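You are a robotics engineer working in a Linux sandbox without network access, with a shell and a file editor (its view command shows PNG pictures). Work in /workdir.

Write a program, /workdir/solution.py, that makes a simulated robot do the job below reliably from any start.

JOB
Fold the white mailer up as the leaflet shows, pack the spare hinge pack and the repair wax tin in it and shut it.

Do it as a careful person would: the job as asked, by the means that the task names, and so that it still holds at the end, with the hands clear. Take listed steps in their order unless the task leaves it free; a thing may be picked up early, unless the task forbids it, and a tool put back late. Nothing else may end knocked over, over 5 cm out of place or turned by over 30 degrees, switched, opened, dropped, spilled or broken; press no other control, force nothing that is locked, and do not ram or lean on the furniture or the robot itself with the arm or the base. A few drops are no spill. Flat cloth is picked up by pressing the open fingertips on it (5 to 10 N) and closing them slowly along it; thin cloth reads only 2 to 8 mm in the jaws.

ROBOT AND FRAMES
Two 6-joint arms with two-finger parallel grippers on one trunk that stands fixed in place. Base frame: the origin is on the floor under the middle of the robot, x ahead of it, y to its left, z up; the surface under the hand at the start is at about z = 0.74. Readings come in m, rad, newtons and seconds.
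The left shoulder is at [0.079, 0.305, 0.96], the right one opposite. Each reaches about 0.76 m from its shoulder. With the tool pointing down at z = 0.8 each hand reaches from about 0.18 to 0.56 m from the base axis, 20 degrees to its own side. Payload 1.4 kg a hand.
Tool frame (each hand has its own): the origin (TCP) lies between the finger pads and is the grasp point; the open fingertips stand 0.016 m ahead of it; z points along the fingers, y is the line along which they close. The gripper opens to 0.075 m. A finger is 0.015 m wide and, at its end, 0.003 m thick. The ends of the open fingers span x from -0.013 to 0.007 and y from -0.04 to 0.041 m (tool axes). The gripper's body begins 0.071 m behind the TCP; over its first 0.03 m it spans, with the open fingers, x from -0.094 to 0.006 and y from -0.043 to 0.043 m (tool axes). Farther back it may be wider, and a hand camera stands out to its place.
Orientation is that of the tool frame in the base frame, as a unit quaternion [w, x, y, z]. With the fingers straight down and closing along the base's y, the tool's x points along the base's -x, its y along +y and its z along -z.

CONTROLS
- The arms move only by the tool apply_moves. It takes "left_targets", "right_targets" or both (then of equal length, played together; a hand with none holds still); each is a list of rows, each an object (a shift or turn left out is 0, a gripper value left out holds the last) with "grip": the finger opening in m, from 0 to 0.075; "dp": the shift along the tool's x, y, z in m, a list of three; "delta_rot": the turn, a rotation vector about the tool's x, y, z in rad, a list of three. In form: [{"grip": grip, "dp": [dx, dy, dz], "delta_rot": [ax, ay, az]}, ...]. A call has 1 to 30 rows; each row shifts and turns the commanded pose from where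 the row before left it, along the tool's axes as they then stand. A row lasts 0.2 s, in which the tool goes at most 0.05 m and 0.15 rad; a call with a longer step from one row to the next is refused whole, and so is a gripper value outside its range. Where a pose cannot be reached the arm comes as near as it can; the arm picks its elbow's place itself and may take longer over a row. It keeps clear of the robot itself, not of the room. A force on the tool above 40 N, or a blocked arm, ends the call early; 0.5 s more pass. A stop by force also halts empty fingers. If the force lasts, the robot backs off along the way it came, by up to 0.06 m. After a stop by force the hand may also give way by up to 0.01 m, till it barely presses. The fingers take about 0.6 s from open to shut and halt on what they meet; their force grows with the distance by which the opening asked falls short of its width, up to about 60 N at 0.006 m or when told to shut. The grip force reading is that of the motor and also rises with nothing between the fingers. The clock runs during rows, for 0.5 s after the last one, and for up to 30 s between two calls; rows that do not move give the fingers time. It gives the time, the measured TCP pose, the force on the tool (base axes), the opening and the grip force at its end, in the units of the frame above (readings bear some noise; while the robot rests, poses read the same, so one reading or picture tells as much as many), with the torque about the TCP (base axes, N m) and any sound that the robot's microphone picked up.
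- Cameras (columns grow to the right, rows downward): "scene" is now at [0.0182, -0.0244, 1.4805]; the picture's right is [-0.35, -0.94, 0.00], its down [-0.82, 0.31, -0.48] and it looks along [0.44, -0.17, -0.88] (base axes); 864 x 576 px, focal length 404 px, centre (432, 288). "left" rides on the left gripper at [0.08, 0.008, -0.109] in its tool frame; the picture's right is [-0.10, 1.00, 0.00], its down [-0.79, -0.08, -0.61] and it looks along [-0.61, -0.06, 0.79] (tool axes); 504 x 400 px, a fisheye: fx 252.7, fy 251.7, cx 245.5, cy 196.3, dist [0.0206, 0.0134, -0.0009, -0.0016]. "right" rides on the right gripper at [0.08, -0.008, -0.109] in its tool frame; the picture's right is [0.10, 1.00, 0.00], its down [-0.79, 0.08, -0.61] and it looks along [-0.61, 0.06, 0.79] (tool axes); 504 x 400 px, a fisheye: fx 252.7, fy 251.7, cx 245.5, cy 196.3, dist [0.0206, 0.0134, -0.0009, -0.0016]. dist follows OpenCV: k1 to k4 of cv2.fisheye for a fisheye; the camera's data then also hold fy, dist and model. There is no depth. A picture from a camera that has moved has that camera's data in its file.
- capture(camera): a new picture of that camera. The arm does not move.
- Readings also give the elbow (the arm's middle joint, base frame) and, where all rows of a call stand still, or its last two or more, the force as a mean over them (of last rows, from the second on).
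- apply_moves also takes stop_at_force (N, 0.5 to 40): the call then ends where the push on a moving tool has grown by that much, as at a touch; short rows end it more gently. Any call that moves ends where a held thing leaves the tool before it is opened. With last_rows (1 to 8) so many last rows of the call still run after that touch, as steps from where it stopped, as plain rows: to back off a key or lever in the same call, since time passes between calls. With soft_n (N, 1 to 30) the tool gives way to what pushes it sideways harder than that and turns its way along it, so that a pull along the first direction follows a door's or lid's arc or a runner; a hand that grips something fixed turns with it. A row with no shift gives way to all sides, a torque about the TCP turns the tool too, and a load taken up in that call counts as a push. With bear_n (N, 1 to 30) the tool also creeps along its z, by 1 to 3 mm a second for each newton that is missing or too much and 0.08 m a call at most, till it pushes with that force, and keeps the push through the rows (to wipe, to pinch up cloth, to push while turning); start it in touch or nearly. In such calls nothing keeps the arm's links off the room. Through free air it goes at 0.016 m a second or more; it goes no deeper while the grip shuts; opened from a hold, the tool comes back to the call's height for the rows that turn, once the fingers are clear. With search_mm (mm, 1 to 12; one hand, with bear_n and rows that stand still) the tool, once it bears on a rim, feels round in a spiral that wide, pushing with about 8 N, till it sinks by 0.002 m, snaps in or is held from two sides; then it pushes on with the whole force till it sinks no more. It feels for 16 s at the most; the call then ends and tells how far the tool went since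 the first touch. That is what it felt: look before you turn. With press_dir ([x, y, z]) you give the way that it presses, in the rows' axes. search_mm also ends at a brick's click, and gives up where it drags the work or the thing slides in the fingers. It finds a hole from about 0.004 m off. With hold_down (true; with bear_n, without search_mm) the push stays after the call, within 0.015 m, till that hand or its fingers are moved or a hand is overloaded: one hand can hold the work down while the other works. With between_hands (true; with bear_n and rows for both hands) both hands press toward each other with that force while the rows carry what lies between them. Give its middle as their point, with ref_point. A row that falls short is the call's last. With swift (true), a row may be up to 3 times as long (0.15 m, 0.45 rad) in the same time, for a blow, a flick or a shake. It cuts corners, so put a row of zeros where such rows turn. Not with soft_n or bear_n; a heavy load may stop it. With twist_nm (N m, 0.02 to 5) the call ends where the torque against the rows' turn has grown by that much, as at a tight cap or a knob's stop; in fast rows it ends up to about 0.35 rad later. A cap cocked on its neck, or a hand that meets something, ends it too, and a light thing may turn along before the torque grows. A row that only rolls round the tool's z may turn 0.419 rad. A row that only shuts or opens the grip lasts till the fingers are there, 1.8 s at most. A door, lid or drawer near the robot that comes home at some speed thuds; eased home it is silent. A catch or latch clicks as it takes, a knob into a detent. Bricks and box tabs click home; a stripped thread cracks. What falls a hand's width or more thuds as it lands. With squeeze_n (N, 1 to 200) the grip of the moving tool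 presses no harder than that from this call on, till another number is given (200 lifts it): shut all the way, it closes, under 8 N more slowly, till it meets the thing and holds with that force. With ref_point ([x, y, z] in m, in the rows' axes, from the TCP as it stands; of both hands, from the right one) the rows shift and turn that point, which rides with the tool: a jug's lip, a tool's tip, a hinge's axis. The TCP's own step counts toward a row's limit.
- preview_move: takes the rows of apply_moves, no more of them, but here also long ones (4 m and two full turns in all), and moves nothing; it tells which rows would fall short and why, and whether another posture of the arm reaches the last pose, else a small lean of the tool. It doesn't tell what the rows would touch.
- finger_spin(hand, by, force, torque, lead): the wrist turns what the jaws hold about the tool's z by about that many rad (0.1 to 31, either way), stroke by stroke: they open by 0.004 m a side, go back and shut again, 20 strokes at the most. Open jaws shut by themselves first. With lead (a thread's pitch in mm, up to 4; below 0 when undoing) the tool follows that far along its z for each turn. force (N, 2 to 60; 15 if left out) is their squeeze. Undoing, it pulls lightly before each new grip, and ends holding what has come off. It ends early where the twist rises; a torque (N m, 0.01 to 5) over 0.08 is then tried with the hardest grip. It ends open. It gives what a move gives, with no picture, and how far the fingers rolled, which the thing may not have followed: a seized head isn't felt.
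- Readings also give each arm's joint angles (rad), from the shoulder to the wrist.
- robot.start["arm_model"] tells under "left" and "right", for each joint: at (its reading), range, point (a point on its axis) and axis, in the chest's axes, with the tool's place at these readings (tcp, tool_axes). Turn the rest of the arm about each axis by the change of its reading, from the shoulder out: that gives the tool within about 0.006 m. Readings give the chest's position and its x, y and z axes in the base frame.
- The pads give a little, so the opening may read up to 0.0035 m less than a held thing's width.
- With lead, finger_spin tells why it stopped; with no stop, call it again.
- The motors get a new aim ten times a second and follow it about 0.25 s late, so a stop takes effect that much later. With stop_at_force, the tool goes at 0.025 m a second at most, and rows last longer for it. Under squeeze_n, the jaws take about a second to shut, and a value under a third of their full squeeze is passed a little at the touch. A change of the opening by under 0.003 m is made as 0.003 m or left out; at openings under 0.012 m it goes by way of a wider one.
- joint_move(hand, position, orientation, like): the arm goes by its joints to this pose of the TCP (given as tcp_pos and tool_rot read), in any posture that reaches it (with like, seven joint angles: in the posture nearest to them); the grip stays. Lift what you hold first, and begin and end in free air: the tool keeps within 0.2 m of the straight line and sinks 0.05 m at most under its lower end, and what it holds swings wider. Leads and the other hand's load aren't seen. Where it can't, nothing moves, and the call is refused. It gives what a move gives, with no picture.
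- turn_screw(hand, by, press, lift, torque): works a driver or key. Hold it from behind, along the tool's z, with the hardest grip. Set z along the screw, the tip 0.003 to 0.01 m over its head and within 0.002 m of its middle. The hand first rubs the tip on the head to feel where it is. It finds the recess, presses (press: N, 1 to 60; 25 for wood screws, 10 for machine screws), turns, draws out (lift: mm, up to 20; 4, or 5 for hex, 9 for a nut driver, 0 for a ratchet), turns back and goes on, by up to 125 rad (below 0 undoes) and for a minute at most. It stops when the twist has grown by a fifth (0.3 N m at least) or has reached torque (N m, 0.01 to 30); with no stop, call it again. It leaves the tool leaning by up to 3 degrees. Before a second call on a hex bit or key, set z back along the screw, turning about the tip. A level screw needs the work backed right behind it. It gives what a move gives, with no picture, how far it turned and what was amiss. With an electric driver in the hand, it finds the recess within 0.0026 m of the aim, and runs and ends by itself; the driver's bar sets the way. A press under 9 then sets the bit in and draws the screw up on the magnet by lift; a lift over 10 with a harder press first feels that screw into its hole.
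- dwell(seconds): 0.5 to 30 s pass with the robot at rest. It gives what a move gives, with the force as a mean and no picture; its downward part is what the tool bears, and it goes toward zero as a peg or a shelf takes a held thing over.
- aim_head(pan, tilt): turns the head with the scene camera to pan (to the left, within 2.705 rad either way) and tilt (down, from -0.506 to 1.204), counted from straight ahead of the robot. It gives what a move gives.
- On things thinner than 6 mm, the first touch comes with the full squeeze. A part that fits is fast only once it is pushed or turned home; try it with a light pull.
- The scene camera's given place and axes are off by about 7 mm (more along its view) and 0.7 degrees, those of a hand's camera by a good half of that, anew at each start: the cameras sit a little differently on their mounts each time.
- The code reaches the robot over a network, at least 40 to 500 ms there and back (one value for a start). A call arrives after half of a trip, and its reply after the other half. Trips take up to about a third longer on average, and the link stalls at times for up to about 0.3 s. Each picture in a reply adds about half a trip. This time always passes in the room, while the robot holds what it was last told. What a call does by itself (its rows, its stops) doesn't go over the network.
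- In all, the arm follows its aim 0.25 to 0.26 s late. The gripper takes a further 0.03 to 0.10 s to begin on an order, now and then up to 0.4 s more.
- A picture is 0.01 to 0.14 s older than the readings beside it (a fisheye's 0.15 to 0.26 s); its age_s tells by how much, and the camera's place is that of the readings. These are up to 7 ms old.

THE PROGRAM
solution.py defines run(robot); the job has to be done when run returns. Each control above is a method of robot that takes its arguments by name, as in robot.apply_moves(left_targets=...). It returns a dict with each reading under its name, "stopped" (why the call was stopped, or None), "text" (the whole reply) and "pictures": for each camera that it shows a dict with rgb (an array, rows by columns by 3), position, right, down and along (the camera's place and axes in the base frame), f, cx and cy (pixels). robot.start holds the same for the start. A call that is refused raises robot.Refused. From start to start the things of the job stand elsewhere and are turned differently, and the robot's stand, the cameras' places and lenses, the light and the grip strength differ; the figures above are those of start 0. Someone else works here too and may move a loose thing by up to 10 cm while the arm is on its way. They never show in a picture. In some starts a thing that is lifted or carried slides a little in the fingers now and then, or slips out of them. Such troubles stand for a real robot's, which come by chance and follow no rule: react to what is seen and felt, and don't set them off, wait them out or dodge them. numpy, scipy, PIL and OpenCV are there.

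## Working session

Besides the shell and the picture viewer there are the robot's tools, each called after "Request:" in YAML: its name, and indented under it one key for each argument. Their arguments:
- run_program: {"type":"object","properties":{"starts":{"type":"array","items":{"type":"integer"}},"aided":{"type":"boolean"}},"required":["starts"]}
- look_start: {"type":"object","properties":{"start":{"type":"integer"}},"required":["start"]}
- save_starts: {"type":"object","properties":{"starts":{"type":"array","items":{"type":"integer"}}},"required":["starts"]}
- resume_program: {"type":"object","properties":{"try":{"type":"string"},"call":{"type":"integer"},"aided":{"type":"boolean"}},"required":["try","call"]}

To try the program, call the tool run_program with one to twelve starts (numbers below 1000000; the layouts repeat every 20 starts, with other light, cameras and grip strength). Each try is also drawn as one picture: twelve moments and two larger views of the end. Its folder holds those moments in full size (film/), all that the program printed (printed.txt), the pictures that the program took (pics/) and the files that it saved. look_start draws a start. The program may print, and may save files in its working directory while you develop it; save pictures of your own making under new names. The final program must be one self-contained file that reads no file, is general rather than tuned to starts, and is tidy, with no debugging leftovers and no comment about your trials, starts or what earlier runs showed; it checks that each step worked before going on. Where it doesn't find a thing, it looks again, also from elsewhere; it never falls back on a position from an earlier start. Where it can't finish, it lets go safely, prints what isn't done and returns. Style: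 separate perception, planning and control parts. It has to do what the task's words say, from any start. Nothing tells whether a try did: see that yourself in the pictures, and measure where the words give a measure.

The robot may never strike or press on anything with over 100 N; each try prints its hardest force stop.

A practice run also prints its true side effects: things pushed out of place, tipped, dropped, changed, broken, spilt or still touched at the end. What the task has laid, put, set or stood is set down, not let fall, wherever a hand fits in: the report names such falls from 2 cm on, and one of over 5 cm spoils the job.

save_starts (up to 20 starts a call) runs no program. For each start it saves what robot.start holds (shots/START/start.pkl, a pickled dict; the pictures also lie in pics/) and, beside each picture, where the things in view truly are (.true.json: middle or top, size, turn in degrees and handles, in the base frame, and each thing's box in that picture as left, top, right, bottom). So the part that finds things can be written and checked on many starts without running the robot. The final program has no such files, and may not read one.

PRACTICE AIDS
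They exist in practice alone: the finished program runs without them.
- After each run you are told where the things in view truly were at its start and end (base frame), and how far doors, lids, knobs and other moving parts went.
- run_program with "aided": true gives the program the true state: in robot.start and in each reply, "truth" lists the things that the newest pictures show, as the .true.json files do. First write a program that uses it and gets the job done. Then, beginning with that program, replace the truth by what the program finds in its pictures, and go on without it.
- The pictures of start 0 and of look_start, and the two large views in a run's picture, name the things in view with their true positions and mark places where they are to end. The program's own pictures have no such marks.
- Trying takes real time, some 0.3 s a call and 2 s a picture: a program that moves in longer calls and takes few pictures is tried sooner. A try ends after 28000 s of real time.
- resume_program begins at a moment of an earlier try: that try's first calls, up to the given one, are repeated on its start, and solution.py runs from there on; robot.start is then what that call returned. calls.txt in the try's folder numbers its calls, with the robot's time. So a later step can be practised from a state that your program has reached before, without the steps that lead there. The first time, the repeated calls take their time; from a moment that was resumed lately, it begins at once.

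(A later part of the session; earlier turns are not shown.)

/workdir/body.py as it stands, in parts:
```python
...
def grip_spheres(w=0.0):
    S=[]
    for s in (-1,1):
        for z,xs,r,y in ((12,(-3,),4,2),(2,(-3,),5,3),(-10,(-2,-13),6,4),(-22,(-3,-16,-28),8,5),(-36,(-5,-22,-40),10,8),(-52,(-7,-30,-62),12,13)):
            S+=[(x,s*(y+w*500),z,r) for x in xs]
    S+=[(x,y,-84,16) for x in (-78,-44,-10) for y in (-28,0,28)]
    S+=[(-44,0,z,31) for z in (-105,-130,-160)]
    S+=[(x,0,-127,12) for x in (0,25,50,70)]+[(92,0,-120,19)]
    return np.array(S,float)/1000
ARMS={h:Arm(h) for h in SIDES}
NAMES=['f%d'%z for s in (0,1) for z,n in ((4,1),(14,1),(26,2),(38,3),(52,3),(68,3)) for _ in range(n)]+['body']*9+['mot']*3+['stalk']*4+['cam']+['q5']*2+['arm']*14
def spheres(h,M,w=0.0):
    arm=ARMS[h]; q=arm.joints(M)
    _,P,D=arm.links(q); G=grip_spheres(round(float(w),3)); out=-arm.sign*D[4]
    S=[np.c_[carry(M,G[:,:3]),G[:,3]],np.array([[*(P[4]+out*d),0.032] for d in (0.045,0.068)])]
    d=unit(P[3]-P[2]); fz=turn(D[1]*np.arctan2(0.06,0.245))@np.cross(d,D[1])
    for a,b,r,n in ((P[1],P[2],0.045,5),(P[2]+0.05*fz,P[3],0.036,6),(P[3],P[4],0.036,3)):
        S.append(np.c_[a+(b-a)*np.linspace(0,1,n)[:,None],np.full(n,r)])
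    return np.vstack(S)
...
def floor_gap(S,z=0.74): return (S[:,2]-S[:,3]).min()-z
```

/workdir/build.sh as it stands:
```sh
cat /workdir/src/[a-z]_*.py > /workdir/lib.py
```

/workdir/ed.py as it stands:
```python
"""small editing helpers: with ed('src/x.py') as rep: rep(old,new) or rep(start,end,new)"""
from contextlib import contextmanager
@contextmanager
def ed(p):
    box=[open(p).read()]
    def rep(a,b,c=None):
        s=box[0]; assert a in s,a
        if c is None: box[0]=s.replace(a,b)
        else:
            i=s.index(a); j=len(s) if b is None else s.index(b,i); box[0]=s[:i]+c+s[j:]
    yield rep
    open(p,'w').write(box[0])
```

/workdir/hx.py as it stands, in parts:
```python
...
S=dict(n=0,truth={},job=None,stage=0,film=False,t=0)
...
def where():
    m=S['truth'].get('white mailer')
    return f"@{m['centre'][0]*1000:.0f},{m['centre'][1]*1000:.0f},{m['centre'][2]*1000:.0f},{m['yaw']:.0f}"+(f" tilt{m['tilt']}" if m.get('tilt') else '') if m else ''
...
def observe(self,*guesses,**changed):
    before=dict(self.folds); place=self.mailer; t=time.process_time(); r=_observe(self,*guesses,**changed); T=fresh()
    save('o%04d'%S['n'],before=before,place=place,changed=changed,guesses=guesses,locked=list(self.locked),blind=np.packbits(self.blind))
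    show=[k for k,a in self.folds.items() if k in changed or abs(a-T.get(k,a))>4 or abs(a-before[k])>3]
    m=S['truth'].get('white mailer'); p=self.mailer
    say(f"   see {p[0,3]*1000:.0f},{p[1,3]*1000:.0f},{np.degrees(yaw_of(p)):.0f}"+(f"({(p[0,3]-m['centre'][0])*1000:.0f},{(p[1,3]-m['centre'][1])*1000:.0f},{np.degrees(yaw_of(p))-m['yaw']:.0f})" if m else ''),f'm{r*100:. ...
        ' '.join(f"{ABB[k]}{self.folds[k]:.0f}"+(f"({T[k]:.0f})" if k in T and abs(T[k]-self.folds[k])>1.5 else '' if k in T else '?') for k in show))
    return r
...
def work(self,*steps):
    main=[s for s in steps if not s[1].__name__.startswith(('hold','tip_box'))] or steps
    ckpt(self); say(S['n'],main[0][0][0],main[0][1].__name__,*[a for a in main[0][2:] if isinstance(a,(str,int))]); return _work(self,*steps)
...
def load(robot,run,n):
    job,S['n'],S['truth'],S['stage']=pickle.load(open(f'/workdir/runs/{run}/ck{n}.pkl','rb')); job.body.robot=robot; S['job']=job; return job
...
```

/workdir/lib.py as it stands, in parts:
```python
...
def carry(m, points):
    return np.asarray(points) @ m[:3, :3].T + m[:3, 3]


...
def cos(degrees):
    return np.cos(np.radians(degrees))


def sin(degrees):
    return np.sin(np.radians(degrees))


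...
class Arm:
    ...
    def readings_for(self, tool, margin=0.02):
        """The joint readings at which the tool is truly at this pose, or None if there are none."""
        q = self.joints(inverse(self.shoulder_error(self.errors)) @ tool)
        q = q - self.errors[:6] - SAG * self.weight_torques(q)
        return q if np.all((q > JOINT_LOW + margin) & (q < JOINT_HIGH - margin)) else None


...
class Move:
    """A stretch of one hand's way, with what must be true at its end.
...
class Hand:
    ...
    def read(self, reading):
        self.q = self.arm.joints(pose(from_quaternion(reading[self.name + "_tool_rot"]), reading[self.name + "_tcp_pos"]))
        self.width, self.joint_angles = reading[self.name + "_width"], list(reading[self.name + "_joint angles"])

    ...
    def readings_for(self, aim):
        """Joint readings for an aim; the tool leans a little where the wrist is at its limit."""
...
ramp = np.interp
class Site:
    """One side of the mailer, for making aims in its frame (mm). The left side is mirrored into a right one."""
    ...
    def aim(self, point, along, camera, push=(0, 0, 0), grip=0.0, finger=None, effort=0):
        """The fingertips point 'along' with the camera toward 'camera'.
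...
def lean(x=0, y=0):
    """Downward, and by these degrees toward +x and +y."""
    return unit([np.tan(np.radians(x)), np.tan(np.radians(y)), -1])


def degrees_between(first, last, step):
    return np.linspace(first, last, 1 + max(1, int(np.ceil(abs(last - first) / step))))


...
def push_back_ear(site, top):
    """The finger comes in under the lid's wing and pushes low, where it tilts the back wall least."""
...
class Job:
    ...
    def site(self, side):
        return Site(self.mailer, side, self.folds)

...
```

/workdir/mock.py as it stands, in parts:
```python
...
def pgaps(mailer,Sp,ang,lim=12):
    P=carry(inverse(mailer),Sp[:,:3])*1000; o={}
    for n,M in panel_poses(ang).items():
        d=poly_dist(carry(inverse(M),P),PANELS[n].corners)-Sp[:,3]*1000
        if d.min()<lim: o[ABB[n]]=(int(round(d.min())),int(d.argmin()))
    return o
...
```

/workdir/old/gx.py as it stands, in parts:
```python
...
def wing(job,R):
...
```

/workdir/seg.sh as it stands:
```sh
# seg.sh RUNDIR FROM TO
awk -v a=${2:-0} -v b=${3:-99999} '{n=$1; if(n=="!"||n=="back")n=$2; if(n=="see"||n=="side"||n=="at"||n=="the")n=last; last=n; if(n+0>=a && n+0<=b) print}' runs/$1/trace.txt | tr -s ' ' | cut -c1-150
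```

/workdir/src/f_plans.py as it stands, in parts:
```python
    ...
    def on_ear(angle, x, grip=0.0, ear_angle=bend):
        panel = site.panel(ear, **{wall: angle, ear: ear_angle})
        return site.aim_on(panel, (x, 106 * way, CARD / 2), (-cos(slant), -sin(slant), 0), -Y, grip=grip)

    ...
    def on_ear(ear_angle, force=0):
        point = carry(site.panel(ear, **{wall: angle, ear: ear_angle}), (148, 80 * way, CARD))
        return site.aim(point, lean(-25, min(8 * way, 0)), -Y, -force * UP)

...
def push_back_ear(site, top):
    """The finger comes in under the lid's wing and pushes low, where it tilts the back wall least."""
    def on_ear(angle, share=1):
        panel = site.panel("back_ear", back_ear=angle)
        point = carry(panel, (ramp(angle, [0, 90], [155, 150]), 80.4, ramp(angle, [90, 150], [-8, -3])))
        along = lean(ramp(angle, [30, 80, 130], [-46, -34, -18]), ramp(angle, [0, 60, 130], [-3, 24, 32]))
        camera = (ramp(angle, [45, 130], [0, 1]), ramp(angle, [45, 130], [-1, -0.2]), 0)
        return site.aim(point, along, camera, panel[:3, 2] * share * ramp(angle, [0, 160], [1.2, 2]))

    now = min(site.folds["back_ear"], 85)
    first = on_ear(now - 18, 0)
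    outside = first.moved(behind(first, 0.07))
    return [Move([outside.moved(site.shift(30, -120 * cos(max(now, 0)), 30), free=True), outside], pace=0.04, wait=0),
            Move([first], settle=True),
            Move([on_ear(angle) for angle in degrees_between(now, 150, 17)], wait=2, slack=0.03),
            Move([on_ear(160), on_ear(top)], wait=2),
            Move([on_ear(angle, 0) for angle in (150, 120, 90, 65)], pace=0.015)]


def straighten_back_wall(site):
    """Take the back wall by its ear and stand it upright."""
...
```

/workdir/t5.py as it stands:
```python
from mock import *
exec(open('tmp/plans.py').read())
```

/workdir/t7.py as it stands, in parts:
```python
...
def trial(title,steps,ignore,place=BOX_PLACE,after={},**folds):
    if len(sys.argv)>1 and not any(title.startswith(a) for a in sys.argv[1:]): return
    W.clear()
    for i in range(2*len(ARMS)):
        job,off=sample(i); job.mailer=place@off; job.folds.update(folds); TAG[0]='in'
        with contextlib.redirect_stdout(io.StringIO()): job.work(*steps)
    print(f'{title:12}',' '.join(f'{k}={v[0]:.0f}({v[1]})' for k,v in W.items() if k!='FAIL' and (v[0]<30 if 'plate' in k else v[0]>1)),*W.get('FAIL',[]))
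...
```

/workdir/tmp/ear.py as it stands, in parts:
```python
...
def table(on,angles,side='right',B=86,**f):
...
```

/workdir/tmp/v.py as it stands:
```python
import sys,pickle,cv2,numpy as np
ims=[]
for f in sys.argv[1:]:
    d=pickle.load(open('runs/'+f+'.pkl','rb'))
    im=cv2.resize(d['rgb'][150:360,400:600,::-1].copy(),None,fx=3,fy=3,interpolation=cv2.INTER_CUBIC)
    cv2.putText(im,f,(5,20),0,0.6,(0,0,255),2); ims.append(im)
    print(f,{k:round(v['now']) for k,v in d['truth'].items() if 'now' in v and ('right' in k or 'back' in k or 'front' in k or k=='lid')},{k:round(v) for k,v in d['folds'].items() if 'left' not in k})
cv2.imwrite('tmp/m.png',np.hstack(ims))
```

```bash
cd /workdir; cat > tmp/ear2.py <<'E'
import sys; sys.path.insert(0,'/workdir/tmp')
from ear import *
def mk(lx,ly,cx,cy):
  def on(site,angle):
    panel = site.panel("back_ear", back_ear=angle)
    point = carry(panel, (ramp(angle, [0, 90], [155, 150]), 80.4, ramp(angle, [90, 150], [-8, -3])))
    return site.aim(point, lean(ramp(angle, *lx), ramp(angle, *ly)), (ramp(angle,*cx),ramp(angle,*cy),0))
  return on
A=[-22,0,15,30,45,60,75,90,105,120,135,150,168]
table(mk(([45,90,130],[-48,-38,-18]),([-10,50,90,130],[-3,36,40,32]),([45,130],[0,1]),([45,130],[-1,-.2])),A,B=89)
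print()
table(mk(([30,80,130],[-48,-36,-18]),([0,55,90,130],[-3,34,38,32]),([70,130],[0,1]),([70,130],[-1,-.2])),A,B=89)
print()
table(mk(([30,80,130],[-48,-36,-18]),([0,55,90,130],[-3,34,38,32]),([10,90],[0,1]),([10,90,130],[-1,-.3,-.2])),A,B=89)
E
python tmp/ear2.py
```

```text
-22 [0.04 1.1  1.25 0.81 0.73 0.02] plate230 floor28 rbe=-3f26 ro=25f4 rt=34f14
0 [0.02 0.97 1.53 0.57 0.73 0.07] plate202 floor29 rbe=1f26 ro=11f4 rt=18f14 ri=21f14
15 [0.02 0.84 1.8  0.26 0.74 0.19] plate174 floor29 rbe=2f26 ro=10f4 rt=16f14 ri=18f14
30 [ 0.03  0.74  2.05 -0.07  0.78  0.33] plate148 floor29 rbe=3f26 ro=10f4 rt=17f14 ri=21f14
45 [ 0.06  0.67  2.27 -0.41  0.84  0.48] plate125 floor28 rbe=4f4 ro=10f4 rt=20f14 ri=24f26
60 [ 0.14  0.6   2.4  -0.58  0.98  0.39] plate110 floor29 rw=29body rfe=27cam rbe=4f4 ro=10f4 rt=26f26 ri=29f38
75 [ 0.25  0.54  2.46 -0.65  1.13  0.15] plate109 floor23 rw=26f68 rfe=33cam rbe=4f4 ro=11f4 rt=34f38
90 [ 0.39  0.5   2.51 -0.7   1.3  -0.23] plate126 floor15 F=28body rw=29body rfe=22body rbe=5f4 ro=12f4 ri=30cam
105 [ 0.53  0.48  2.46 -0.56  1.47 -0.57] plate149 floor34 F=11body rfe=10body rbe=2f38 ro=13f4
120 [ 0.63  0.5   2.35 -0.39  1.61 -0.75] plate149 floor36 F=6body rfe=8body rbe=1f38 ro=21f4
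135 [ 0.67  0.54  2.23 -0.24  1.68 -0.83] plate156 floor37 F=12body B=31f4 rfe=18body rbe=2f4 ro=30f4
150 [ 0.68  0.58  2.17 -0.21  1.68 -0.82] plate166 floor37 F=19body B=21f4 L=34f38 rfe=29body rbe=0f4
168 [ 0.67  0.61  2.11 -0.18  1.68 -0.83] plate178 floor36 F=31body B=9f4 L=22f38 T=32q5 rw=27body rbe=0f4

-22 [0.04 1.1  1.25 0.81 0.73 0.02] plate230 floor28 rbe=-3f26 ro=25f4 rt=34f14
0 [ 0.02  1.04  1.38  0.75  0.73 -0.  ] plate212 floor28 rbe=2f26 ro=12f4 rt=19f14 ri=21f14
15 [0.02 0.89 1.68 0.43 0.73 0.12] plate183 floor29 rbe=3f26 ro=10f4 rt=16f14 ri=18f14
30 [0.03 0.77 1.95 0.1  0.76 0.26] plate156 floor29 rbe=4f4 ro=10f4 rt=17f14 ri=21f14
45 [ 0.07  0.66  2.2  -0.24  0.88  0.41] plate129 floor30 rbe=4f4 ro=10f4 rt=21f14 ri=25f26
60 [ 0.15  0.59  2.37 -0.5   1.03  0.52] plate110 floor30 rw=29body rfe=23cam rbe=4f4 ro=11f4 rt=28f26 ri=32f38
75 [ 0.23  0.54  2.43 -0.56  1.16  0.48] plate100 floor32 rw=20body rfe=19cam rbe=4f4 ro=11f4
90 [ 0.37  0.49  2.46 -0.57  1.35  0.14] plate103 floor30 F=32body rw=23f68 rfe=21cam rbe=4f4 ro=12f4
105 [ 0.52  0.48  2.4  -0.46  1.51 -0.35] plate133 floor36 F=13body L=34body rw=32body rfe=15body rbe=1f38 ro=13f4
120 [ 0.63  0.5   2.32 -0.35  1.62 -0.69] plate152 floor36 F=8body rfe=10body rbe=0f38 ro=21f4
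135 [ 0.67  0.54  2.23 -0.24  1.68 -0.83] plate156 floor37 F=12body B=31f4 rfe=18body rbe=2f4 ro=30f4
150 [ 0.68  0.58  2.17 -0.21  1.68 -0.82] plate166 floor37 F=19body B=21f4 L=34f38 rfe=29body rbe=0f4
168 [ 0.67  0.61  2.11 -0.18  1.68 -0.83] plate178 floor36 F=31body B=9f4 L=22f38 T=32q5 rw=27body rbe=0f4

-22 [0.04 1.1  1.25 0.81 0.73 0.02] plate230 floor28 rbe=-3f26 ro=25f4 rt=34f14
0 [ 0.02  1.04  1.38  0.75  0.73 -0.  ] plate212 floor28 rbe=2f26 ro=12f4 rt=19f14 ri=21f14
15 [0.02 0.89 1.68 0.43 0.73 0.08] plate183 floor29 rbe=3f26 ro=10f4 rt=16f14 ri=18f14
30 [0.04 0.75 1.96 0.09 0.76 0.06] plate158 floor29 rbe=4f4 ro=10f4 rt=17f14 ri=21f14
45 [ 0.12  0.6   2.22 -0.25  0.91 -0.06] plate141 floor31 rw=13body rbe=3f4 ro=11f4 rt=22f14 ri=25f26
60 [ 0.26  0.51  2.43 -0.52  1.11 -0.37] plate148 floor18 rw=19body rbe=3f4 ro=12f4 rt=29f26 ri=22cam
75 [ 0.38  0.48  2.51 -0.62  1.27 -0.69] plate157 floor27 rfe=27body rbe=0f38 ro=11f4 ri=29cam
90 [ 0.51  0.49  2.53 -0.67  1.45 -0.88] plate137 floor33 F=13body rfe=12body rbe=1f38 ro=11f4
105 [ 0.58  0.49  2.45 -0.52  1.55 -0.86] plate139 floor34 F=10body rfe=7body rbe=1f38 ro=12f4
120 [ 0.64  0.51  2.34 -0.36  1.63 -0.84] plate147 floor36 F=5body rfe=7body rbe=1f38 ro=21f4
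135 [ 0.67  0.54  2.23 -0.24  1.68 -0.83] plate156 floor37 F=12body B=31f4 rfe=18body rbe=2f4 ro=30f4
150 [ 0.68  0.58  2.17 -0.21  1.68 -0.82] plate166 floor37 F=19body B=21f4 L=34f38 rfe=29body rbe=0f4
168 [ 0.67  0.61  2.11 -0.18  1.68 -0.83] plate178 floor36 F=31body B=9f4 L=22f38 T=32q5 rw=27body rbe=0f4
```

```bash
cd /workdir; cat > tmp/ear2.py <<'E'
import sys; sys.path.insert(0,'/workdir/tmp')
from ear import *
def mk(lx,ly,cx,cy):
  def on(site,angle):
    panel = site.panel("back_ear", back_ear=angle)
    point = carry(panel, (ramp(angle, [0, 90], [155, 150]), 80.4, ramp(angle, [90, 150], [-8, -3])))
    return site.aim(point, lean(ramp(angle, *lx), ramp(angle, *ly)), (ramp(angle,*cx),ramp(angle,*cy),0))
  return on
A=[15,30,38,45,52,60,68,75,82,90,97,105,120,135]
table(mk(([45,80,130],[-48,-40,-18]),([-10,50,75,105],[-3,36,38,31]),([50,130],[0,1]),([50,130],[-1,-.2])),A,B=89)
E
python tmp/ear2.py
cat > solution.py <<'E'
import sys; sys.path.insert(0,'/workdir')
from hx import *
def fine(site,top):
    m=push_back_ear(site,top)
    return m[:2]+[Move([a],wait=0) for a in m[2].aims]+m[3:]
@guard
def run(robot):
    job=load(robot,'083_start24',423); S['film']=True
    job.work(('left',hold_front_wall),('right',fine,168))
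    job.observe({'right_back_ear':93},back=(60,100),right_back_ear=(-45,125))
E
```

```text
15 [0.02 0.84 1.8  0.26 0.74 0.19] plate174 floor29 rbe=2f26 ro=10f4 rt=16f14 ri=18f14
30 [ 0.03  0.74  2.05 -0.07  0.78  0.33] plate148 floor29 rbe=3f26 ro=10f4 rt=17f14 ri=21f14
38 [ 0.04  0.7   2.17 -0.25  0.81  0.41] plate135 floor28 rbe=4f4 ro=10f4 rt=18f14 ri=22f26
45 [ 0.06  0.67  2.27 -0.41  0.84  0.48] plate125 floor28 rbe=4f4 ro=10f4 rt=20f14 ri=24f26
52 [ 0.09  0.64  2.35 -0.54  0.92  0.51] plate115 floor28 rfe=27cam rbe=4f4 ro=10f4 rt=23f26 ri=26f26
60 [ 0.13  0.61  2.39 -0.58  0.98  0.44] plate110 floor29 rw=31body rfe=25cam rbe=4f4 ro=10f4 rt=26f26 ri=29f38
68 [ 0.18  0.57  2.43 -0.61  1.05  0.34] plate106 floor30 rw=24body rfe=26cam rbe=4f4 ro=11f4 rt=30f26 ri=33f38
75 [ 0.24  0.55  2.45 -0.63  1.12  0.22] plate107 floor27 rw=24f68 rfe=29cam rbe=4f4 ro=11f4 rt=34f38
82 [ 0.29  0.52  2.45 -0.58  1.17  0.05] plate113 floor25 rw=22f68 rfe=34cam rbe=4f4 ro=11f4
90 [ 0.37  0.49  2.43 -0.51  1.26 -0.16] plate124 floor28 F=35body rw=16body rfe=32body rbe=5f4 ro=12f4
97 [ 0.43  0.47  2.4  -0.45  1.33 -0.34] plate137 floor34 F=26body L=33f68 rw=22body rfe=26body rbe=3f38 ro=12f4
105 [ 0.49  0.47  2.36 -0.37  1.41 -0.51] plate152 floor37 F=20body L=30body rw=29body rfe=21body rbe=1f38 ro=13f4
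120 [ 0.61  0.5   2.3  -0.3   1.57 -0.73] plate158 floor37 F=11body rfe=13body rbe=0f38 ro=21f4
135 [ 0.67  0.54  2.22 -0.22  1.66 -0.82] plate159 floor37 F=14body B=31f4 rfe=19body rbe=1f38 ro=30f4
```

Request:
resume_program:
  try: "083_start24"
  call: 423
  aided: true

```text
start 24: the program ran to its end; ended at 1055 s after 55 calls; force stops 0; side effects: none; picture: runs/084_start24/film.png
truly, at the start (base frame, m): white mailer middle [0.494, -0.126, 0.741], turned 156.0 degrees; spare hinge pack middle [0.384, 0.162, 0.75], turned -70.0 degrees; white mailer inside top [0.492, -0.13, 0.743], turned 156.0 degrees; repair wax tin middle [0.49, -0.499, 0.749], turned 114.0 degrees; white mailer right inner wall middle [0.301, -0.038, 0.741], turned to 0.0 degrees (shut 90.0, open 0.0); white mailer right wall top middle [0.333, -0.053, 0.741], turned to 0.0 degrees (shut 90.0, open 0.0); white mailer right outer wall middle [0.366, -0.068, 0.741], turned to 0.0 degrees (shut 90.0, open 0.0); white mailer right front ear middle [0.412, 0.019, 0.741], turned to -0.0 degrees (shut 90.0, open 0.0); white mailer right back ear middle [0.331, -0.159, 0.741], turned to 0.0 degrees (shut 90.0, open 0.0); white mailer tuck flap middle [0.374, -0.39, 0.741], turned to -0.0 degrees (shut 90.0, open 0.0); white mailer front wall middle [0.535, -0.036, 0.741], turned to 0.0 degrees (shut 90.0, open 0.0); white mailer right lid wing middle [0.302, -0.256, 0.741], turned to 0.0 degrees (shut 90.0, open 0.0); white mailer back wall middle [0.453, -0.216, 0.741], turned to -0.0 degrees (shut 90.0, open 0.0); white mailer lid middle [0.413, -0.305, 0.741], turned to 0.0 degrees (shut 90.0, open 0.0); white mailer left lid wing middle [0.523, -0.356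, 0.741], turned to 0.0 degrees (shut 90.0, open 0.0); white mailer left front ear middle [0.657, -0.093, 0.741], turned to -0.0 degrees (shut 90.0, open 0.0)
truly, at the end (base frame, m): white mailer middle [0.394, 0.008, 0.741], turned -87.0 degrees; spare hinge pack middle [0.407, 0.428, 0.75], turned -27.0 degrees; white mailer inside top [0.398, 0.008, 0.743], turned -87.0 degrees; repair wax tin middle [0.409, -0.436, 0.749], turned 116.0 degrees; white mailer left inner wall middle [0.383, 0.219, 0.742], turned to 0.3 degrees (shut 90.0, open 0.0); white mailer left front ear middle [0.304, 0.132, 0.773], turned to -34.9 degrees (shut 90.0, open 0.0); white mailer right inner wall middle [0.405, -0.204, 0.743], turned to 1.2 degrees (shut 90.0, open 0.0); white mailer left wall top middle [0.385, 0.184, 0.742], turned to -0.3 degrees (shut 90.0, open 0.0); white mailer right front ear middle [0.318, -0.126, 0.773], turned to -34.5 degrees (shut 90.0, open 0.0); white mailer right wall top middle [0.404, -0.169, 0.742], turned to 1.1 degrees (shut 90.0, open 0.0); white mailer left outer wall middle [0.387, 0.148, 0.742], turned to 0.5 degrees (shut 90.0, open 0.0)
truly, parts that move: white mailer right inner wall turns from 90 (shut) to 0 (open) degrees: 0 at the start, -0.1 to 1.3 on the way, 1.2 at the end; white mailer right wall top turns from 90 (shut) to 0 (open) degrees: 0 at the start, -0.1 to 5.2 on the way, 1.1 at the end; white mailer right outer wall turns from 90 (shut) to 0 (open) degrees: 0 at the start, -7 to 0.2 on the way, 0.2 at the end; white mailer right front ear turns from 90 (shut) to 0 (open) degrees: -0 at the start, -70.7 to 70.7 on the way, -34.5 at the end; white mailer right back ear turns from 90 (shut) to 0 (open) degrees: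 0 at the start, -31.7 to 66.1 on the way, 31.1 at the end; white mailer tuck flap turns from 90 (shut) to 0 (open) degrees: -0 at the start, -0 to -0 on the way, -0 at the end; white mailer front wall turns from 90 (shut) to 0 (open) degrees: 0 at the start, 0 to 159 on the way, 90.2 at the end; white mailer right lid wing turns from 90 (shut) to 0 (open) degrees: 0 at the start, 0 to 87.8 on the way, 42 at the end
```

```bash
cd /workdir; sh seg.sh 084_start24 430 470; ls runs/084_start24/*.pkl | tr '\n' ' '
```

```text
 431 m3 l[62,-68,44] m[0,-1,1] P[0,0,-6] F[1,0,11] w2.4 g56 @391,2,742,-89
 434 m0 r[198,101,61] m[0,4,-1] P[0,0,0] F[-1,-6,0] w0.0 g41 @391,2,742,-89
 439 m1 r[147,93,12] m[0,-2,-1] P[0,0,0] F[0,4,-2] w0.0 g42 @391,2,742,-89
 441 m2 r[150,73,15] m[-4,-7,0] P[0,-1,0] F[0,6,-3] w0.0 g41 rbe7 @391,2,742,-89
 443 m3 r[151,61,16] m[-5,-6,1] P[0,-1,0] F[1,6,-2] w0.0 g41 rbe21 @391,2,742,-89
 445 m4 r[150,48,17] m[-3,-6,1] P[-1,-1,0] F[1,4,-3] w0.0 g41 rbe35 @390,1,742,-89
 447 m5 r[144,38,19] m[-2,-4,2] P[-1,-1,0] F[2,4,-2] w0.0 g41 rbe48 @390,1,742,-89
 449 m6 r[135,28,20] m[-3,-5,2] P[-1,-1,0] F[1,5,-2] w0.0 g41 rbe62 @390,1,742,-89
 451 m7 r[136,27,17] m[9,1,-2] P[-1,0,0] F[4,4,-2] w0.0 g42 B90 rbe57 @393,4,743,-88 tilt1
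 453 m8 r[113,21,18] m[-3,-1,-1] P[-2,0,0] F[1,5,-2] w0.0 g41 F94 rbe31 rw88 @397,11,745,-85 tilt3
 455 m9 r[91,24,25] m[-11,2,6] P[-2,0,0] F[-1,3,-2] w0.0 g41 B78 rbe31 rw54 @396,10,742,-86
 457 m10 r[75,31,27] m[-13,6,8] P[-2,1,0] F[1,-2,1] w0.0 g41 B78 rbe31 rw54 @396,10,742,-86
 459 m11 r[62,41,29] m[-15,10,10] P[-1,1,0] F[2,-3,1] w0.0 g42 B78 rbe31 rw54 @396,9,742,-86
 461 m12 r[58,53,29] m[-10,12,11] P[-1,2,0] F[3,-3,2] w0.0 g42 B78 rbe31 rw54 @396,9,742,-86
 463 m13 r[53,64,27] m[-9,11,10] P[0,2,0] F[3,-4,0] w0.0 g42 B78 rbe31 rw54 @395,9,742,-86
 465 m14 r[131,30,20] m[-2,1,2] P[0,0,0] F[1,-4,1] w0.0 g41 B76 rbe31 rw42 @395,9,742,-86
 back 467 r[180,4,90] m[-3,4,3] P[0,0,0] F[-1,3,-2] w0.0 g42 B76 rbe31 rw42 @395,9,742,-86
runs/084_start24/ck423.pkl runs/084_start24/f0426.pkl runs/084_start24/f0428.pkl runs/084_start24/f0430.pkl runs/084_start24/f0432.pkl runs/084_start24/f0435.pkl runs/084_start24/f0440.pkl runs/084_start24/f0442.pkl runs/084_start24/f0444.pkl runs/084_start24/f0446.pkl runs/084_start24/f0448.pkl runs/084_start24/f0450.pkl runs/084_start24/f0452.pkl runs/084_start24/f0454.pkl runs/084_start24/f0456.pkl runs/084_start24/f0458.pkl runs/084_start24/f0460.pkl runs/084_start24/f0462.pkl runs/084_start24/f0464.pkl runs/084_start24/f0466.pkl runs/084_start24/f0468.pkl runs/084_start24/f0474.pkl runs/084_start24/o0478.pkl 
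```

```bash
cd /workdir; python tmp/v.py 084_start24/f0450 084_start24/f0452 084_start24/f0454 >/dev/null
```

```text
(no output)
```

View /workdir/tmp/m.png

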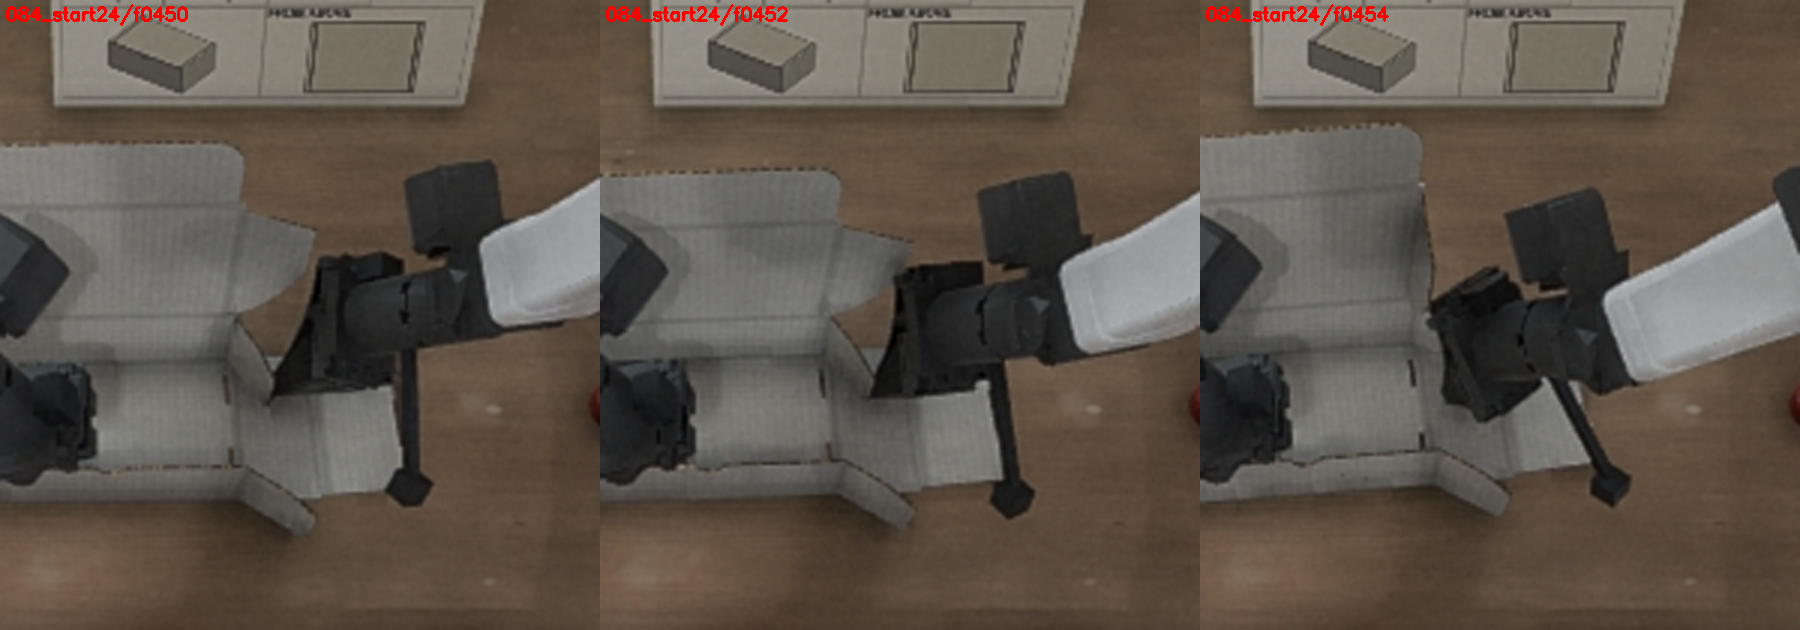

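```bash
cd /workdir; python - <<'E'
from ed import ed
with ed('body.py') as rep:
    rep("    S+=[(-44,0,z,31)","    S+=[(x,y,z,3) for x in (-91,-60,-30,3) for y in (-40,0,40) for z in (-74,-98)]\n    S+=[(-44,0,z,31)")
    rep("['body']*9+","['body']*9+['corner']*24+")
E
python tmp/ear.py | cut -c1-150; python t5.py 2>&1 | cut -c1-170
```

```text
-22 [0.05 1.1  1.24 0.81 0.76 0.03] plate231 floor28 rbe=-5f26 ro=25f4 rt=34f14
0 [0.03 1.03 1.37 0.76 0.76 0.01] plate213 floor29 rbe=1f26 ro=12f4 rt=19f4 ri=22f14
15 [0.03 0.91 1.62 0.52 0.77 0.09] plate189 floor30 rbe=3f26 ro=10f4 rt=16f4 ri=19f14
30 [0.04 0.81 1.83 0.29 0.78 0.18] plate166 floor31 rbe=4f4 ro=11f4 rt=18f14 ri=22f14
45 [0.08 0.7  2.03 0.06 0.87 0.3 ] plate143 floor33 rw=27corner rbe=4f4 ro=12f4 rt=23f14 ri=27f14
60 [ 0.16  0.59  2.2  -0.16  1.    0.25] plate125 floor35 rw=7corner rbe=4f4 ro=13f4 rt=30f14 ri=34f26
75 [ 0.25  0.52  2.27 -0.22  1.12  0.05] plate122 floor37 L=35corner rw=7corner rbe=4f4 ro=14f4
90 [ 0.38  0.48  2.31 -0.26  1.28 -0.24] plate134 floor40 F=35corner L=31f68 rw=5corner rfe=35corner rbe=3f38 ro=15f4
105 [ 0.51  0.47  2.32 -0.27  1.44 -0.53] plate156 floor40 F=19corner L=29corner rw=30corner rfe=19corner rbe=0f38 ro=16f4
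120 [ 0.62  0.5   2.29 -0.27  1.59 -0.74] plate159 floor39 F=10corner rfe=11corner rbe=1f38 ro=22f4
135 [ 0.67  0.54  2.23 -0.24  1.68 -0.83] plate157 floor39 F=13corner B=31f4 rfe=16corner rbe=2f4 ro=31f4
150 [ 0.68  0.57  2.17 -0.21  1.68 -0.82] plate167 floor38 F=21body B=22f4 rfe=27corner rbe=0f4
168 [ 0.67  0.61  2.1  -0.18  1.67 -0.83] plate179 floor37 F=30corner B=9f4 L=24f38 rw=27corner rbe=0f4
lift front
    m9 | r:ri=1(corner@22/23)
    m10 | r:ri=3(corner@0/23)
push front
shift1
    back_off | l:F=-6(f26@1/8)
lift back
push back
shift2
back ear
    m2 | r:rw=5(corner@18/41)
    m4 | r:rw=7(corner@10/15)
    back_off | l:F=-6(f26@0/8)
front ear
    back_off | l:F=-6(f26@0/8)
straighten
    back_off | r:rbe=-5(f14@0/8)
lift side
    back_off | l:F=-6(f26@0/7)
roll side
    m2 | l:lfe=7(corner@3/4)
    m3 | l:lfe=7(corner@0/2)
    m4 | l:lfe=7(corner@0/3)
    m0 | l:lfe=7(corner@0/12)
reroll
    m2 | l:lfe=7(corner@3/4)
    m3 | l:lfe=7(corner@0/2)
    m4 | l:lfe=7(corner@0/3)
    m0 | l:lfe=7(corner@0/12)
reroll2
    m2 | l:lfe=7(corner@3/4)
    m3 | l:lfe=7(corner@0/2)
    m4 | l:lfe=7(corner@0/3)
    m0 | l:lfe=7(corner@0/12)
seat
lock
    m2 | r:rfe=9(f38@5/7)
    m3 | r:rfe=-5(f38@9/10) r:rbe=0(f38@9/10)
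    m4 | r:rfe=1(f38@0/1) r:rbe=8(f38@0/1)
    m5 | r:rfe=-5(f38@0/1) r:rbe=6(f38@0/1)
    m6 | r:rfe=-5(f38@0/4) r:rbe=4(f38@2/4)
    m7 | r:rfe=-5(f38@0/4) r:rbe=2(f38@3/4)
    m8 | r:rfe=-5(f38@0/3) r:rbe=2(f38@0/3)
pack
    m7 | l:lt=7(f68@3/4) l:li=6(f68@3/4)
pack
    m7 | l:lt=7(f68@3/4) l:li=6(f68@3/4)
pack
    m7 | l:lt=7(f68@3/4) l:li=6(f68@3/4)
pack
    m7 | r:rt=7(f68@3/4) r:ri=6(f68@3/4)
aside
wing
    m0 | lq=4(q4)
    m4 | l:L=-1(f38@1/2)
    m5 | l:L=-1(f38@0/2)
    m6 | l:L=-1(f38@0/4)
    m7 | l:L=-1(f38@0/9)
    back_off | r:F=-6(f26@0/8)
tuck
shut
    m0 | rq=5(q4)
    back_off | r:L=-4(f4@0/7)
reshut
    back_off | r:L=-4(f4@0/7)
view
```

```bash
cd /workdir; cat > tmp/ear3.py <<'E'
import sys; sys.path.insert(0,'/workdir/tmp')
from ear import *
import itertools
arm=Arm('right')
def ev(angle,lx,ly,cy,B=88):
    folds=dict.fromkeys(PANELS,0.0); folds.update(front=90,back=B,right_front_ear=-15,left_front_ear=-25,right_back_ear=angle)
    site=Site(BOX_PLACE,'right',folds)
    panel = site.panel("back_ear", back_ear=angle)
    point = carry(panel, (ramp(angle, [0, 90], [155, 150]), 80.4, ramp(angle, [90, 150], [-8, -3])))
    aim=site.aim(point, lean(lx,ly), (sin(cy),-cos(cy),0))
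    q=arm.readings_for(aim.tool,0.1)
    if q is None: return -99,{}
    Sp=body.spheres('right',aim.tool,0)
    g={k:d for k,(d,j) in pgaps(BOX_PLACE,Sp,folds,60).items()}
    g['floor']=round(body.floor_gap(Sp[Sp[:,3]>.0075])*1000)
    c=min([d for k,d in g.items() if k in('rw','L','F','rfe','floor','T')])
    if g['rbe']<0: c+=3*g['rbe']
    return c,g
for a in (30,45,60,75,90,105,120,135):
    R=sorted(((ev(a,lx,ly,cy),lx,ly,cy) for lx in range(-54,-9,8) for ly in range(16,49,6) for cy in range(-60,101,20)),key=lambda r:-r[0][0])
    print(a,' | '.join(f'{r[1]},{r[2]},{r[3]}:{r[0][0]}' for r in R[:9]))
E
python tmp/ear3.py
```

```text
30 -38,22,-20:33 | -38,16,-20:32 | -38,22,-40:31 | -38,28,-40:31 | -46,16,0:30 | -46,22,-20:30 | -46,22,0:30 | -46,28,20:30 | -38,16,-40:30
45 -30,28,-40:35 | -38,22,-20:34 | -38,28,-20:33 | -46,16,100:32 | -30,22,-60:32 | -30,28,-60:32 | -46,16,0:31 | -46,22,100:31 | -38,22,-40:31
60 -30,28,-40:36 | -22,28,-60:36 | -22,34,-40:36 | -22,34,-60:35 | -30,34,-40:34 | -46,16,100:33 | -46,22,100:32 | -38,28,-40:32 | -38,28,-20:32
75 -38,16,100:34 | -30,34,-40:34 | -22,28,-60:34 | -22,34,-40:34 | -46,16,100:33 | -38,22,80:32 | -38,28,-40:32 | -38,34,-40:32 | -38,34,-20:32
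90 -38,22,80:34 | -46,16,100:33 | -38,16,100:32 | -38,28,-40:32 | -38,34,-40:32 | -30,22,-60:32 | -30,22,80:32 | -30,34,-40:32 | -30,28,-60:31
105 -46,16,100:31 | -38,34,-40:31 | -22,40,0:31 | -38,22,80:30 | -46,34,-40:28 | -46,40,-40:28 | -38,16,100:28 | -38,28,-60:28 | -46,28,-40:27
120 -38,22,80:30 | -38,28,-60:27 | -30,22,80:27 | -22,40,0:27 | -14,40,0:27 | -46,40,-40:26 | -46,16,100:24 | -46,34,-40:24 | -30,40,0:24
135 -38,22,80:24 | -22,22,100:24 | -46,34,-60:23 | -38,22,100:23 | -38,28,80:23 | -30,22,100:23 | -22,22,80:23 | -14,22,100:23 | -14,40,0:23
```

```bash
cd /workdir; cat > tmp/ear4.py <<'E'
import sys; sys.path.insert(0,'/workdir/tmp')
exec(open('tmp/ear3.py').read().split('for a in (30')[0])
from scipy.ndimage import maximum_filter
import pickle,os
A=[0,15,30,45,60,75,90,105,120,135,150,168]; LX=list(range(-50,-5,8)); LY=list(range(-2,47,6)); CY=list(range(-100,101,20))
if not os.path.exists('tmp/ear4.pkl'):
    pickle.dump(np.array([[[[ev(a,x,y,c)[0] for c in CY] for y in LY] for x in LX] for a in A]),open('tmp/ear4.pkl','wb'))
G=pickle.load(open('tmp/ear4.pkl','rb')).astype(float)
for name,mask in (('plusX',np.array(CY)>=60),('minusX',np.array(CY)<=-40),('any',np.array(CY)<999)):
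    V=[np.where(mask,G[-1],-99)]
    for g in G[-2::-1]: V.append(np.minimum(g,maximum_filter(V[-1],3,mode='nearest'))+0.01*g)
    V=V[::-1]; i=np.unravel_index(V[0].argmax(),V[0].shape); out=[]
    for a,v,g in zip(A,V,G):
        lo=[max(k-1,0) for k in i]; sub=v[lo[0]:i[0]+2,lo[1]:i[1]+2,lo[2]:i[2]+2]
        i=tuple(np.add(np.unravel_index(sub.argmax(),sub.shape),lo)); out.append(f'{a}:({LX[i[0]]},{LY[i[1]]},{CY[i[2]]})={g[i]:.0f}')
    print(name,' '.join(out))
E
time python tmp/ear4.py
```

```text
plusX 0:(-42,4,-20)=29 15:(-42,10,0)=32 30:(-42,16,0)=32 45:(-50,22,20)=29 60:(-50,28,20)=24 75:(-42,34,40)=20 90:(-34,28,60)=20 105:(-42,22,80)=32 120:(-42,22,80)=30 135:(-42,28,80)=24 150:(-34,28,80)=24 168:(-26,34,80)=24
minusX 0:(-50,10,-20)=25 15:(-42,16,-20)=31 30:(-34,22,-40)=33 45:(-26,28,-60)=34 60:(-18,28,-60)=37 75:(-26,34,-40)=35 90:(-34,34,-40)=33 105:(-42,34,-40)=30 120:(-42,28,-60)=25 135:(-34,28,-80)=25 150:(-34,34,-80)=21 168:(-42,40,-80)=17
any 0:(-42,4,-20)=29 15:(-42,10,0)=32 30:(-42,16,0)=32 45:(-50,22,20)=29 60:(-50,28,20)=24 75:(-42,34,40)=20 90:(-34,28,60)=20 105:(-42,22,80)=32 120:(-42,22,80)=30 135:(-42,28,80)=24 150:(-34,28,80)=24 168:(-26,34,80)=24
real	0m20.143s
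user	0m20.270s
sys	0m0.055s
```

```bash
cd /workdir; cat > tmp/ear5.py <<'E'
import sys; sys.path.insert(0,'/workdir/tmp')
exec(open('tmp/ear3.py').read().split('for a in (30')[0])
from scipy.optimize import differential_evolution
A=[30,45,52,60,67,75,82,90,97,105,120,135]
def f(p,show=False):
    out=[ev(a,ramp(a,[p[0],105,145],[-49,p[1],-20]),ramp(a,[0,p[2],105,145],[-3,p[3],p[4],32]),ramp(a,[p[5],p[6]],[0,80])) for a in A]
    if show:
        for a,o in zip(A,out): print(a,o[0],{k:v for k,v in o[1].items() if v<30})
    c=np.array([o[0] for o in out]); return -(c.min()+0.1*np.minimum(c,28).mean())
r=differential_evolution(f,[(40,90),(-46,-30),(45,80),(28,42),(20,32),(20,70),(85,125)],maxiter=14,popsize=8,seed=1,polish=False)
print(np.round(r.x)); f(np.round(r.x),True)
E
time python tmp/ear5.py
```

```text
[ 58. -38.  60.  40.  20.  65.  86.]
30 29 {'rbe': 4, 'ro': 10, 'rt': 17, 'ri': 21, 'floor': 29}
45 28 {'rbe': 4, 'ro': 10, 'rt': 21, 'ri': 24, 'floor': 28}
52 28 {'rbe': 4, 'ro': 10, 'rt': 22, 'ri': 26, 'floor': 28}
60 26 {'rfe': 26, 'rbe': 4, 'ro': 11, 'rt': 25, 'ri': 27, 'floor': 27}
67 28 {'O': 26, 'rw': 29, 'rfe': 28, 'rbe': 4, 'ro': 11, 'rt': 28, 'floor': 28}
75 21 {'O': 21, 'rw': 21, 'rbe': 4, 'ro': 12, 'floor': 21}
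82 19 {'O': 18, 'rw': 25, 'rbe': 5, 'ro': 12, 'ri': 24, 'floor': 19}
90 29 {'O': 14, 'rfe': 29, 'rbe': 6, 'ro': 12}
97 31 {'O': 13, 'rbe': 6, 'ro': 12}
105 31 {'O': 13, 'rbe': 5, 'ro': 13}
120 24 {'O': 13, 'F': 25, 'rfe': 24, 'rbe': 3, 'ro': 21}
135 17 {'O': 12, 'F': 17, 'rfe': 18, 'rbe': 2}
real	0m27.868s
user	0m27.976s
sys	0m0.052s
```

```bash
cd /workdir; python - <<'E'
from ed import ed
with ed('src/f_plans.py') as rep:
    rep('''        along = lean(ramp(angle, [30, 80, 130], [-46, -34, -18]), ramp(angle, [0, 60, 130], [-3, 24, 32]))
        camera = (ramp(angle, [45, 130], [0, 1]), ramp(angle, [45, 130], [-1, -0.2]), 0)
        return site.aim(point, along, camera, panel[:3, 2] * share * ramp(angle, [0, 160], [1.2, 2]))
''','''        along = lean(ramp(angle, [60, 105, 150], [-49, -40, -20]), ramp(angle, [0, 60, 72, 105, 150], [-3, 35, 35, 22, 32]))
        roll = ramp(angle, [55, 95], [0, 80])
        return site.aim(point, along, (sin(roll), -cos(roll), 0), panel[:3, 2] * share * ramp(angle, [0, 160], [1.2, 2]))
''')
    rep('''    """The finger comes in under the lid's wing and pushes low, where it tilts the back wall least."""''',
        '''    """The finger pushes low, where it tilts the back wall least, while the hand leans and rolls round the lid's wing."""''')
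    rep("Move([on_ear(angle) for angle in degrees_between(now, 150, 17)], wait=2, slack=0.03),","Move([on_ear(angle) for angle in degrees_between(now, 150, 11)], wait=2, slack=0.03),")
    rep("Move([on_ear(angle, 0) for angle in (150, 120, 90, 65)], pace=0.015)]\n\n\ndef straighten","Move([on_ear(angle, 0) for angle in (150, 125, 105, 90, 78, 66)], pace=0.015)]\n\n\ndef straighten")
E
sh build.sh; cat > tmp/t8.py <<'E'
import sys; sys.path.insert(0,'/workdir')
from mock import *
LIM[0]=26
L,R_='left','right'
for B,now in ((88,-4),(88,30),(70,-30)):
  trial('back ear',[(L,hold_front_wall),(R_,push_back_ear,170)],'rbe ro rt O',after=dict(right_back_ear=93,back=B-10),front=88,back=B,right_back_ear=now,right_front_ear=-22,left_front_ear=-25)
E
python tmp/t8.py | cut -c1-170; python t7.py 'back ear'
```

```text
back ear
    m2 | l:lfe=23(f38@2/3) l:F=-4(f26@2/3)
    m3 | l:F=-5(f26@1/3) l:lfe=23(f38@0/3)
    m2 | rfloor=15 r:rw=9(corner@39/65) r:ri=16(cam@39/65) r:F=20(body@59/65) r:rfe=22(body@58/65)
    m3 | r:L=21(f38@1/2) r:rw=22(corner@1/2)
    m4 | rfloor=15 r:F=21(body@2/24) r:rfe=22(body@4/24) r:rw=9(corner@15/24) r:ri=16(cam@14/24)
    back_off | l:F=-6(f26@0/8) l:lfe=22(f38@0/8)
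back ear
    m2 | l:lfe=23(f38@2/3) l:F=-4(f26@2/3)
    m3 | l:F=-5(f26@1/3) l:lfe=23(f38@0/3)
    m2 | rfloor=15 r:rw=9(corner@33/58) r:ri=16(cam@33/58) r:F=20(body@52/58) r:rfe=22(body@51/58)
    m3 | r:L=21(f38@1/2) r:rw=22(corner@1/2)
    m4 | rfloor=15 r:F=21(body@2/24) r:rfe=22(body@4/24) r:rw=9(corner@15/24) r:ri=16(cam@14/24)
    back_off | l:F=-6(f26@0/8) l:lfe=22(f38@0/8)
back ear
    m2 | l:lfe=23(f38@2/3) l:F=-4(f26@2/3)
    m3 | l:F=-5(f26@1/3) l:lfe=23(f38@0/3)
    m1 | rfloor=12
    m2 | rfloor=14
    back_off | l:F=-6(f26@0/8) l:lfe=22(f38@0/8)
back ear     
```

```bash
cd /workdir; cat > tmp/ear6.py <<'E'
import sys; sys.path.insert(0,'/workdir/tmp')
exec(open('tmp/ear3.py').read().split('for a in (30')[0])
for a in (-10,0,15,30,45):
    R=sorted(((ev(a,lx,ly,cy),lx,ly,cy) for lx in range(-58,-25,6) for ly in range(-20,37,6) for cy in range(80,181,15)),key=lambda r:-r[0][0])
    print(a,' | '.join(f'{r[1]},{r[2]},{r[3]}:{r[0][0]}' for r in R[:7]))
for a in (105,120,135,150,160,170):
    R=sorted(((ev(a,lx,ly,cy),lx,ly,cy) for lx in range(-48,-5,6) for ly in range(22,53,4) for cy in range(-90,-29,10)),key=lambda r:-r[0][0])
    print(a,' | '.join(f'{r[1]},{r[2]},{r[3]}:{r[0][0]}' for r in R[:7]),{k:v for k,v in R[0][0][1].items() if v<28})
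E
time python tmp/ear6.py
```

```text
-10 -46,-20,80:26 | -40,-20,80:21 | -46,-14,80:19 | -52,-20,80:18 | -34,-20,80:18 | -52,-14,80:15 | -28,-20,80:15
0 -46,-20,80:21 | -52,-20,80:19 | -46,28,110:17 | -52,-14,80:15 | -40,34,110:15 | -52,28,110:14 | -40,-20,80:14
15 -52,16,110:21 | -52,10,110:20 | -58,34,110:17 | -52,-20,80:17 | -58,28,110:16 | -34,34,95:16 | -52,22,110:15
30 -52,16,110:28 | -52,22,110:28 | -46,16,110:25 | -46,22,110:25 | -46,10,110:24 | -52,10,110:23 | -58,28,110:22
45 -46,10,110:32 | -46,16,110:32 | -46,22,95:32 | -40,16,125:32 | -46,22,110:31 | -40,16,110:30 | -52,16,110:28
105 -42,34,-40:30 | -42,38,-30:30 | -36,30,-50:30 | -30,22,-70:30 | -36,22,-60:29 | -36,26,-60:29 | -36,34,-40:29 {'O': 11, 'rbe': 4, 'ro': 12}
120 -42,34,-50:27 | -36,26,-70:27 | -36,30,-60:27 | -48,38,-40:26 | -48,42,-40:26 | -30,22,-90:26 | -48,34,-40:25 {'O': 11, 'rw': 27, 'rbe': 3, 'ro': 18}
135 -48,42,-50:24 | -36,30,-70:24 | -48,42,-40:23 | -42,30,-70:23 | -42,34,-70:23 | -36,26,-80:23 | -36,30,-80:23 {'O': 10, 'rw': 27, 'rfe': 26, 'rbe': 2, 'ro': 19, 'rt': 26, 'ri': 22, 'floor': 24}
150 -30,30,-90:23 | -48,46,-60:22 | -36,34,-80:22 | -24,30,-90:22 | -12,30,-80:22 | -48,46,-50:21 | -42,38,-70:21 {'O': 12, 'F': 25, 'B': 21, 'rw': 23, 'rfe': 26, 'rbe': 0, 'ro': 23, 'rt': 27, 'ri': 26, 'floor': 26}
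160 -24,34,-90:22 | -6,34,-80:22 | -30,34,-90:21 | -12,34,-80:21 | -36,34,-90:20 | -36,38,-80:20 | -24,30,-90:20 {'O': 11, 'F': 22, 'B': 15, 'rw': 24, 'rfe': 24, 'rbe': 0, 'ro': 26}
170 -30,38,-90:21 | -42,50,-70:20 | -24,38,-90:20 | -36,38,-90:19 | -18,38,-80:19 | -12,38,-80:19 | -6,38,-80:19 {'O': 11, 'F': 21, 'B': 8, 'L': 24, 'rw': 22, 'rfe': 22, 'rbe': 0, 'ro': 22, 'rt': 21, 'ri': 21, 'floor': 24}
real	0m11.614s
user	0m11.586s
sys	0m0.053s
```

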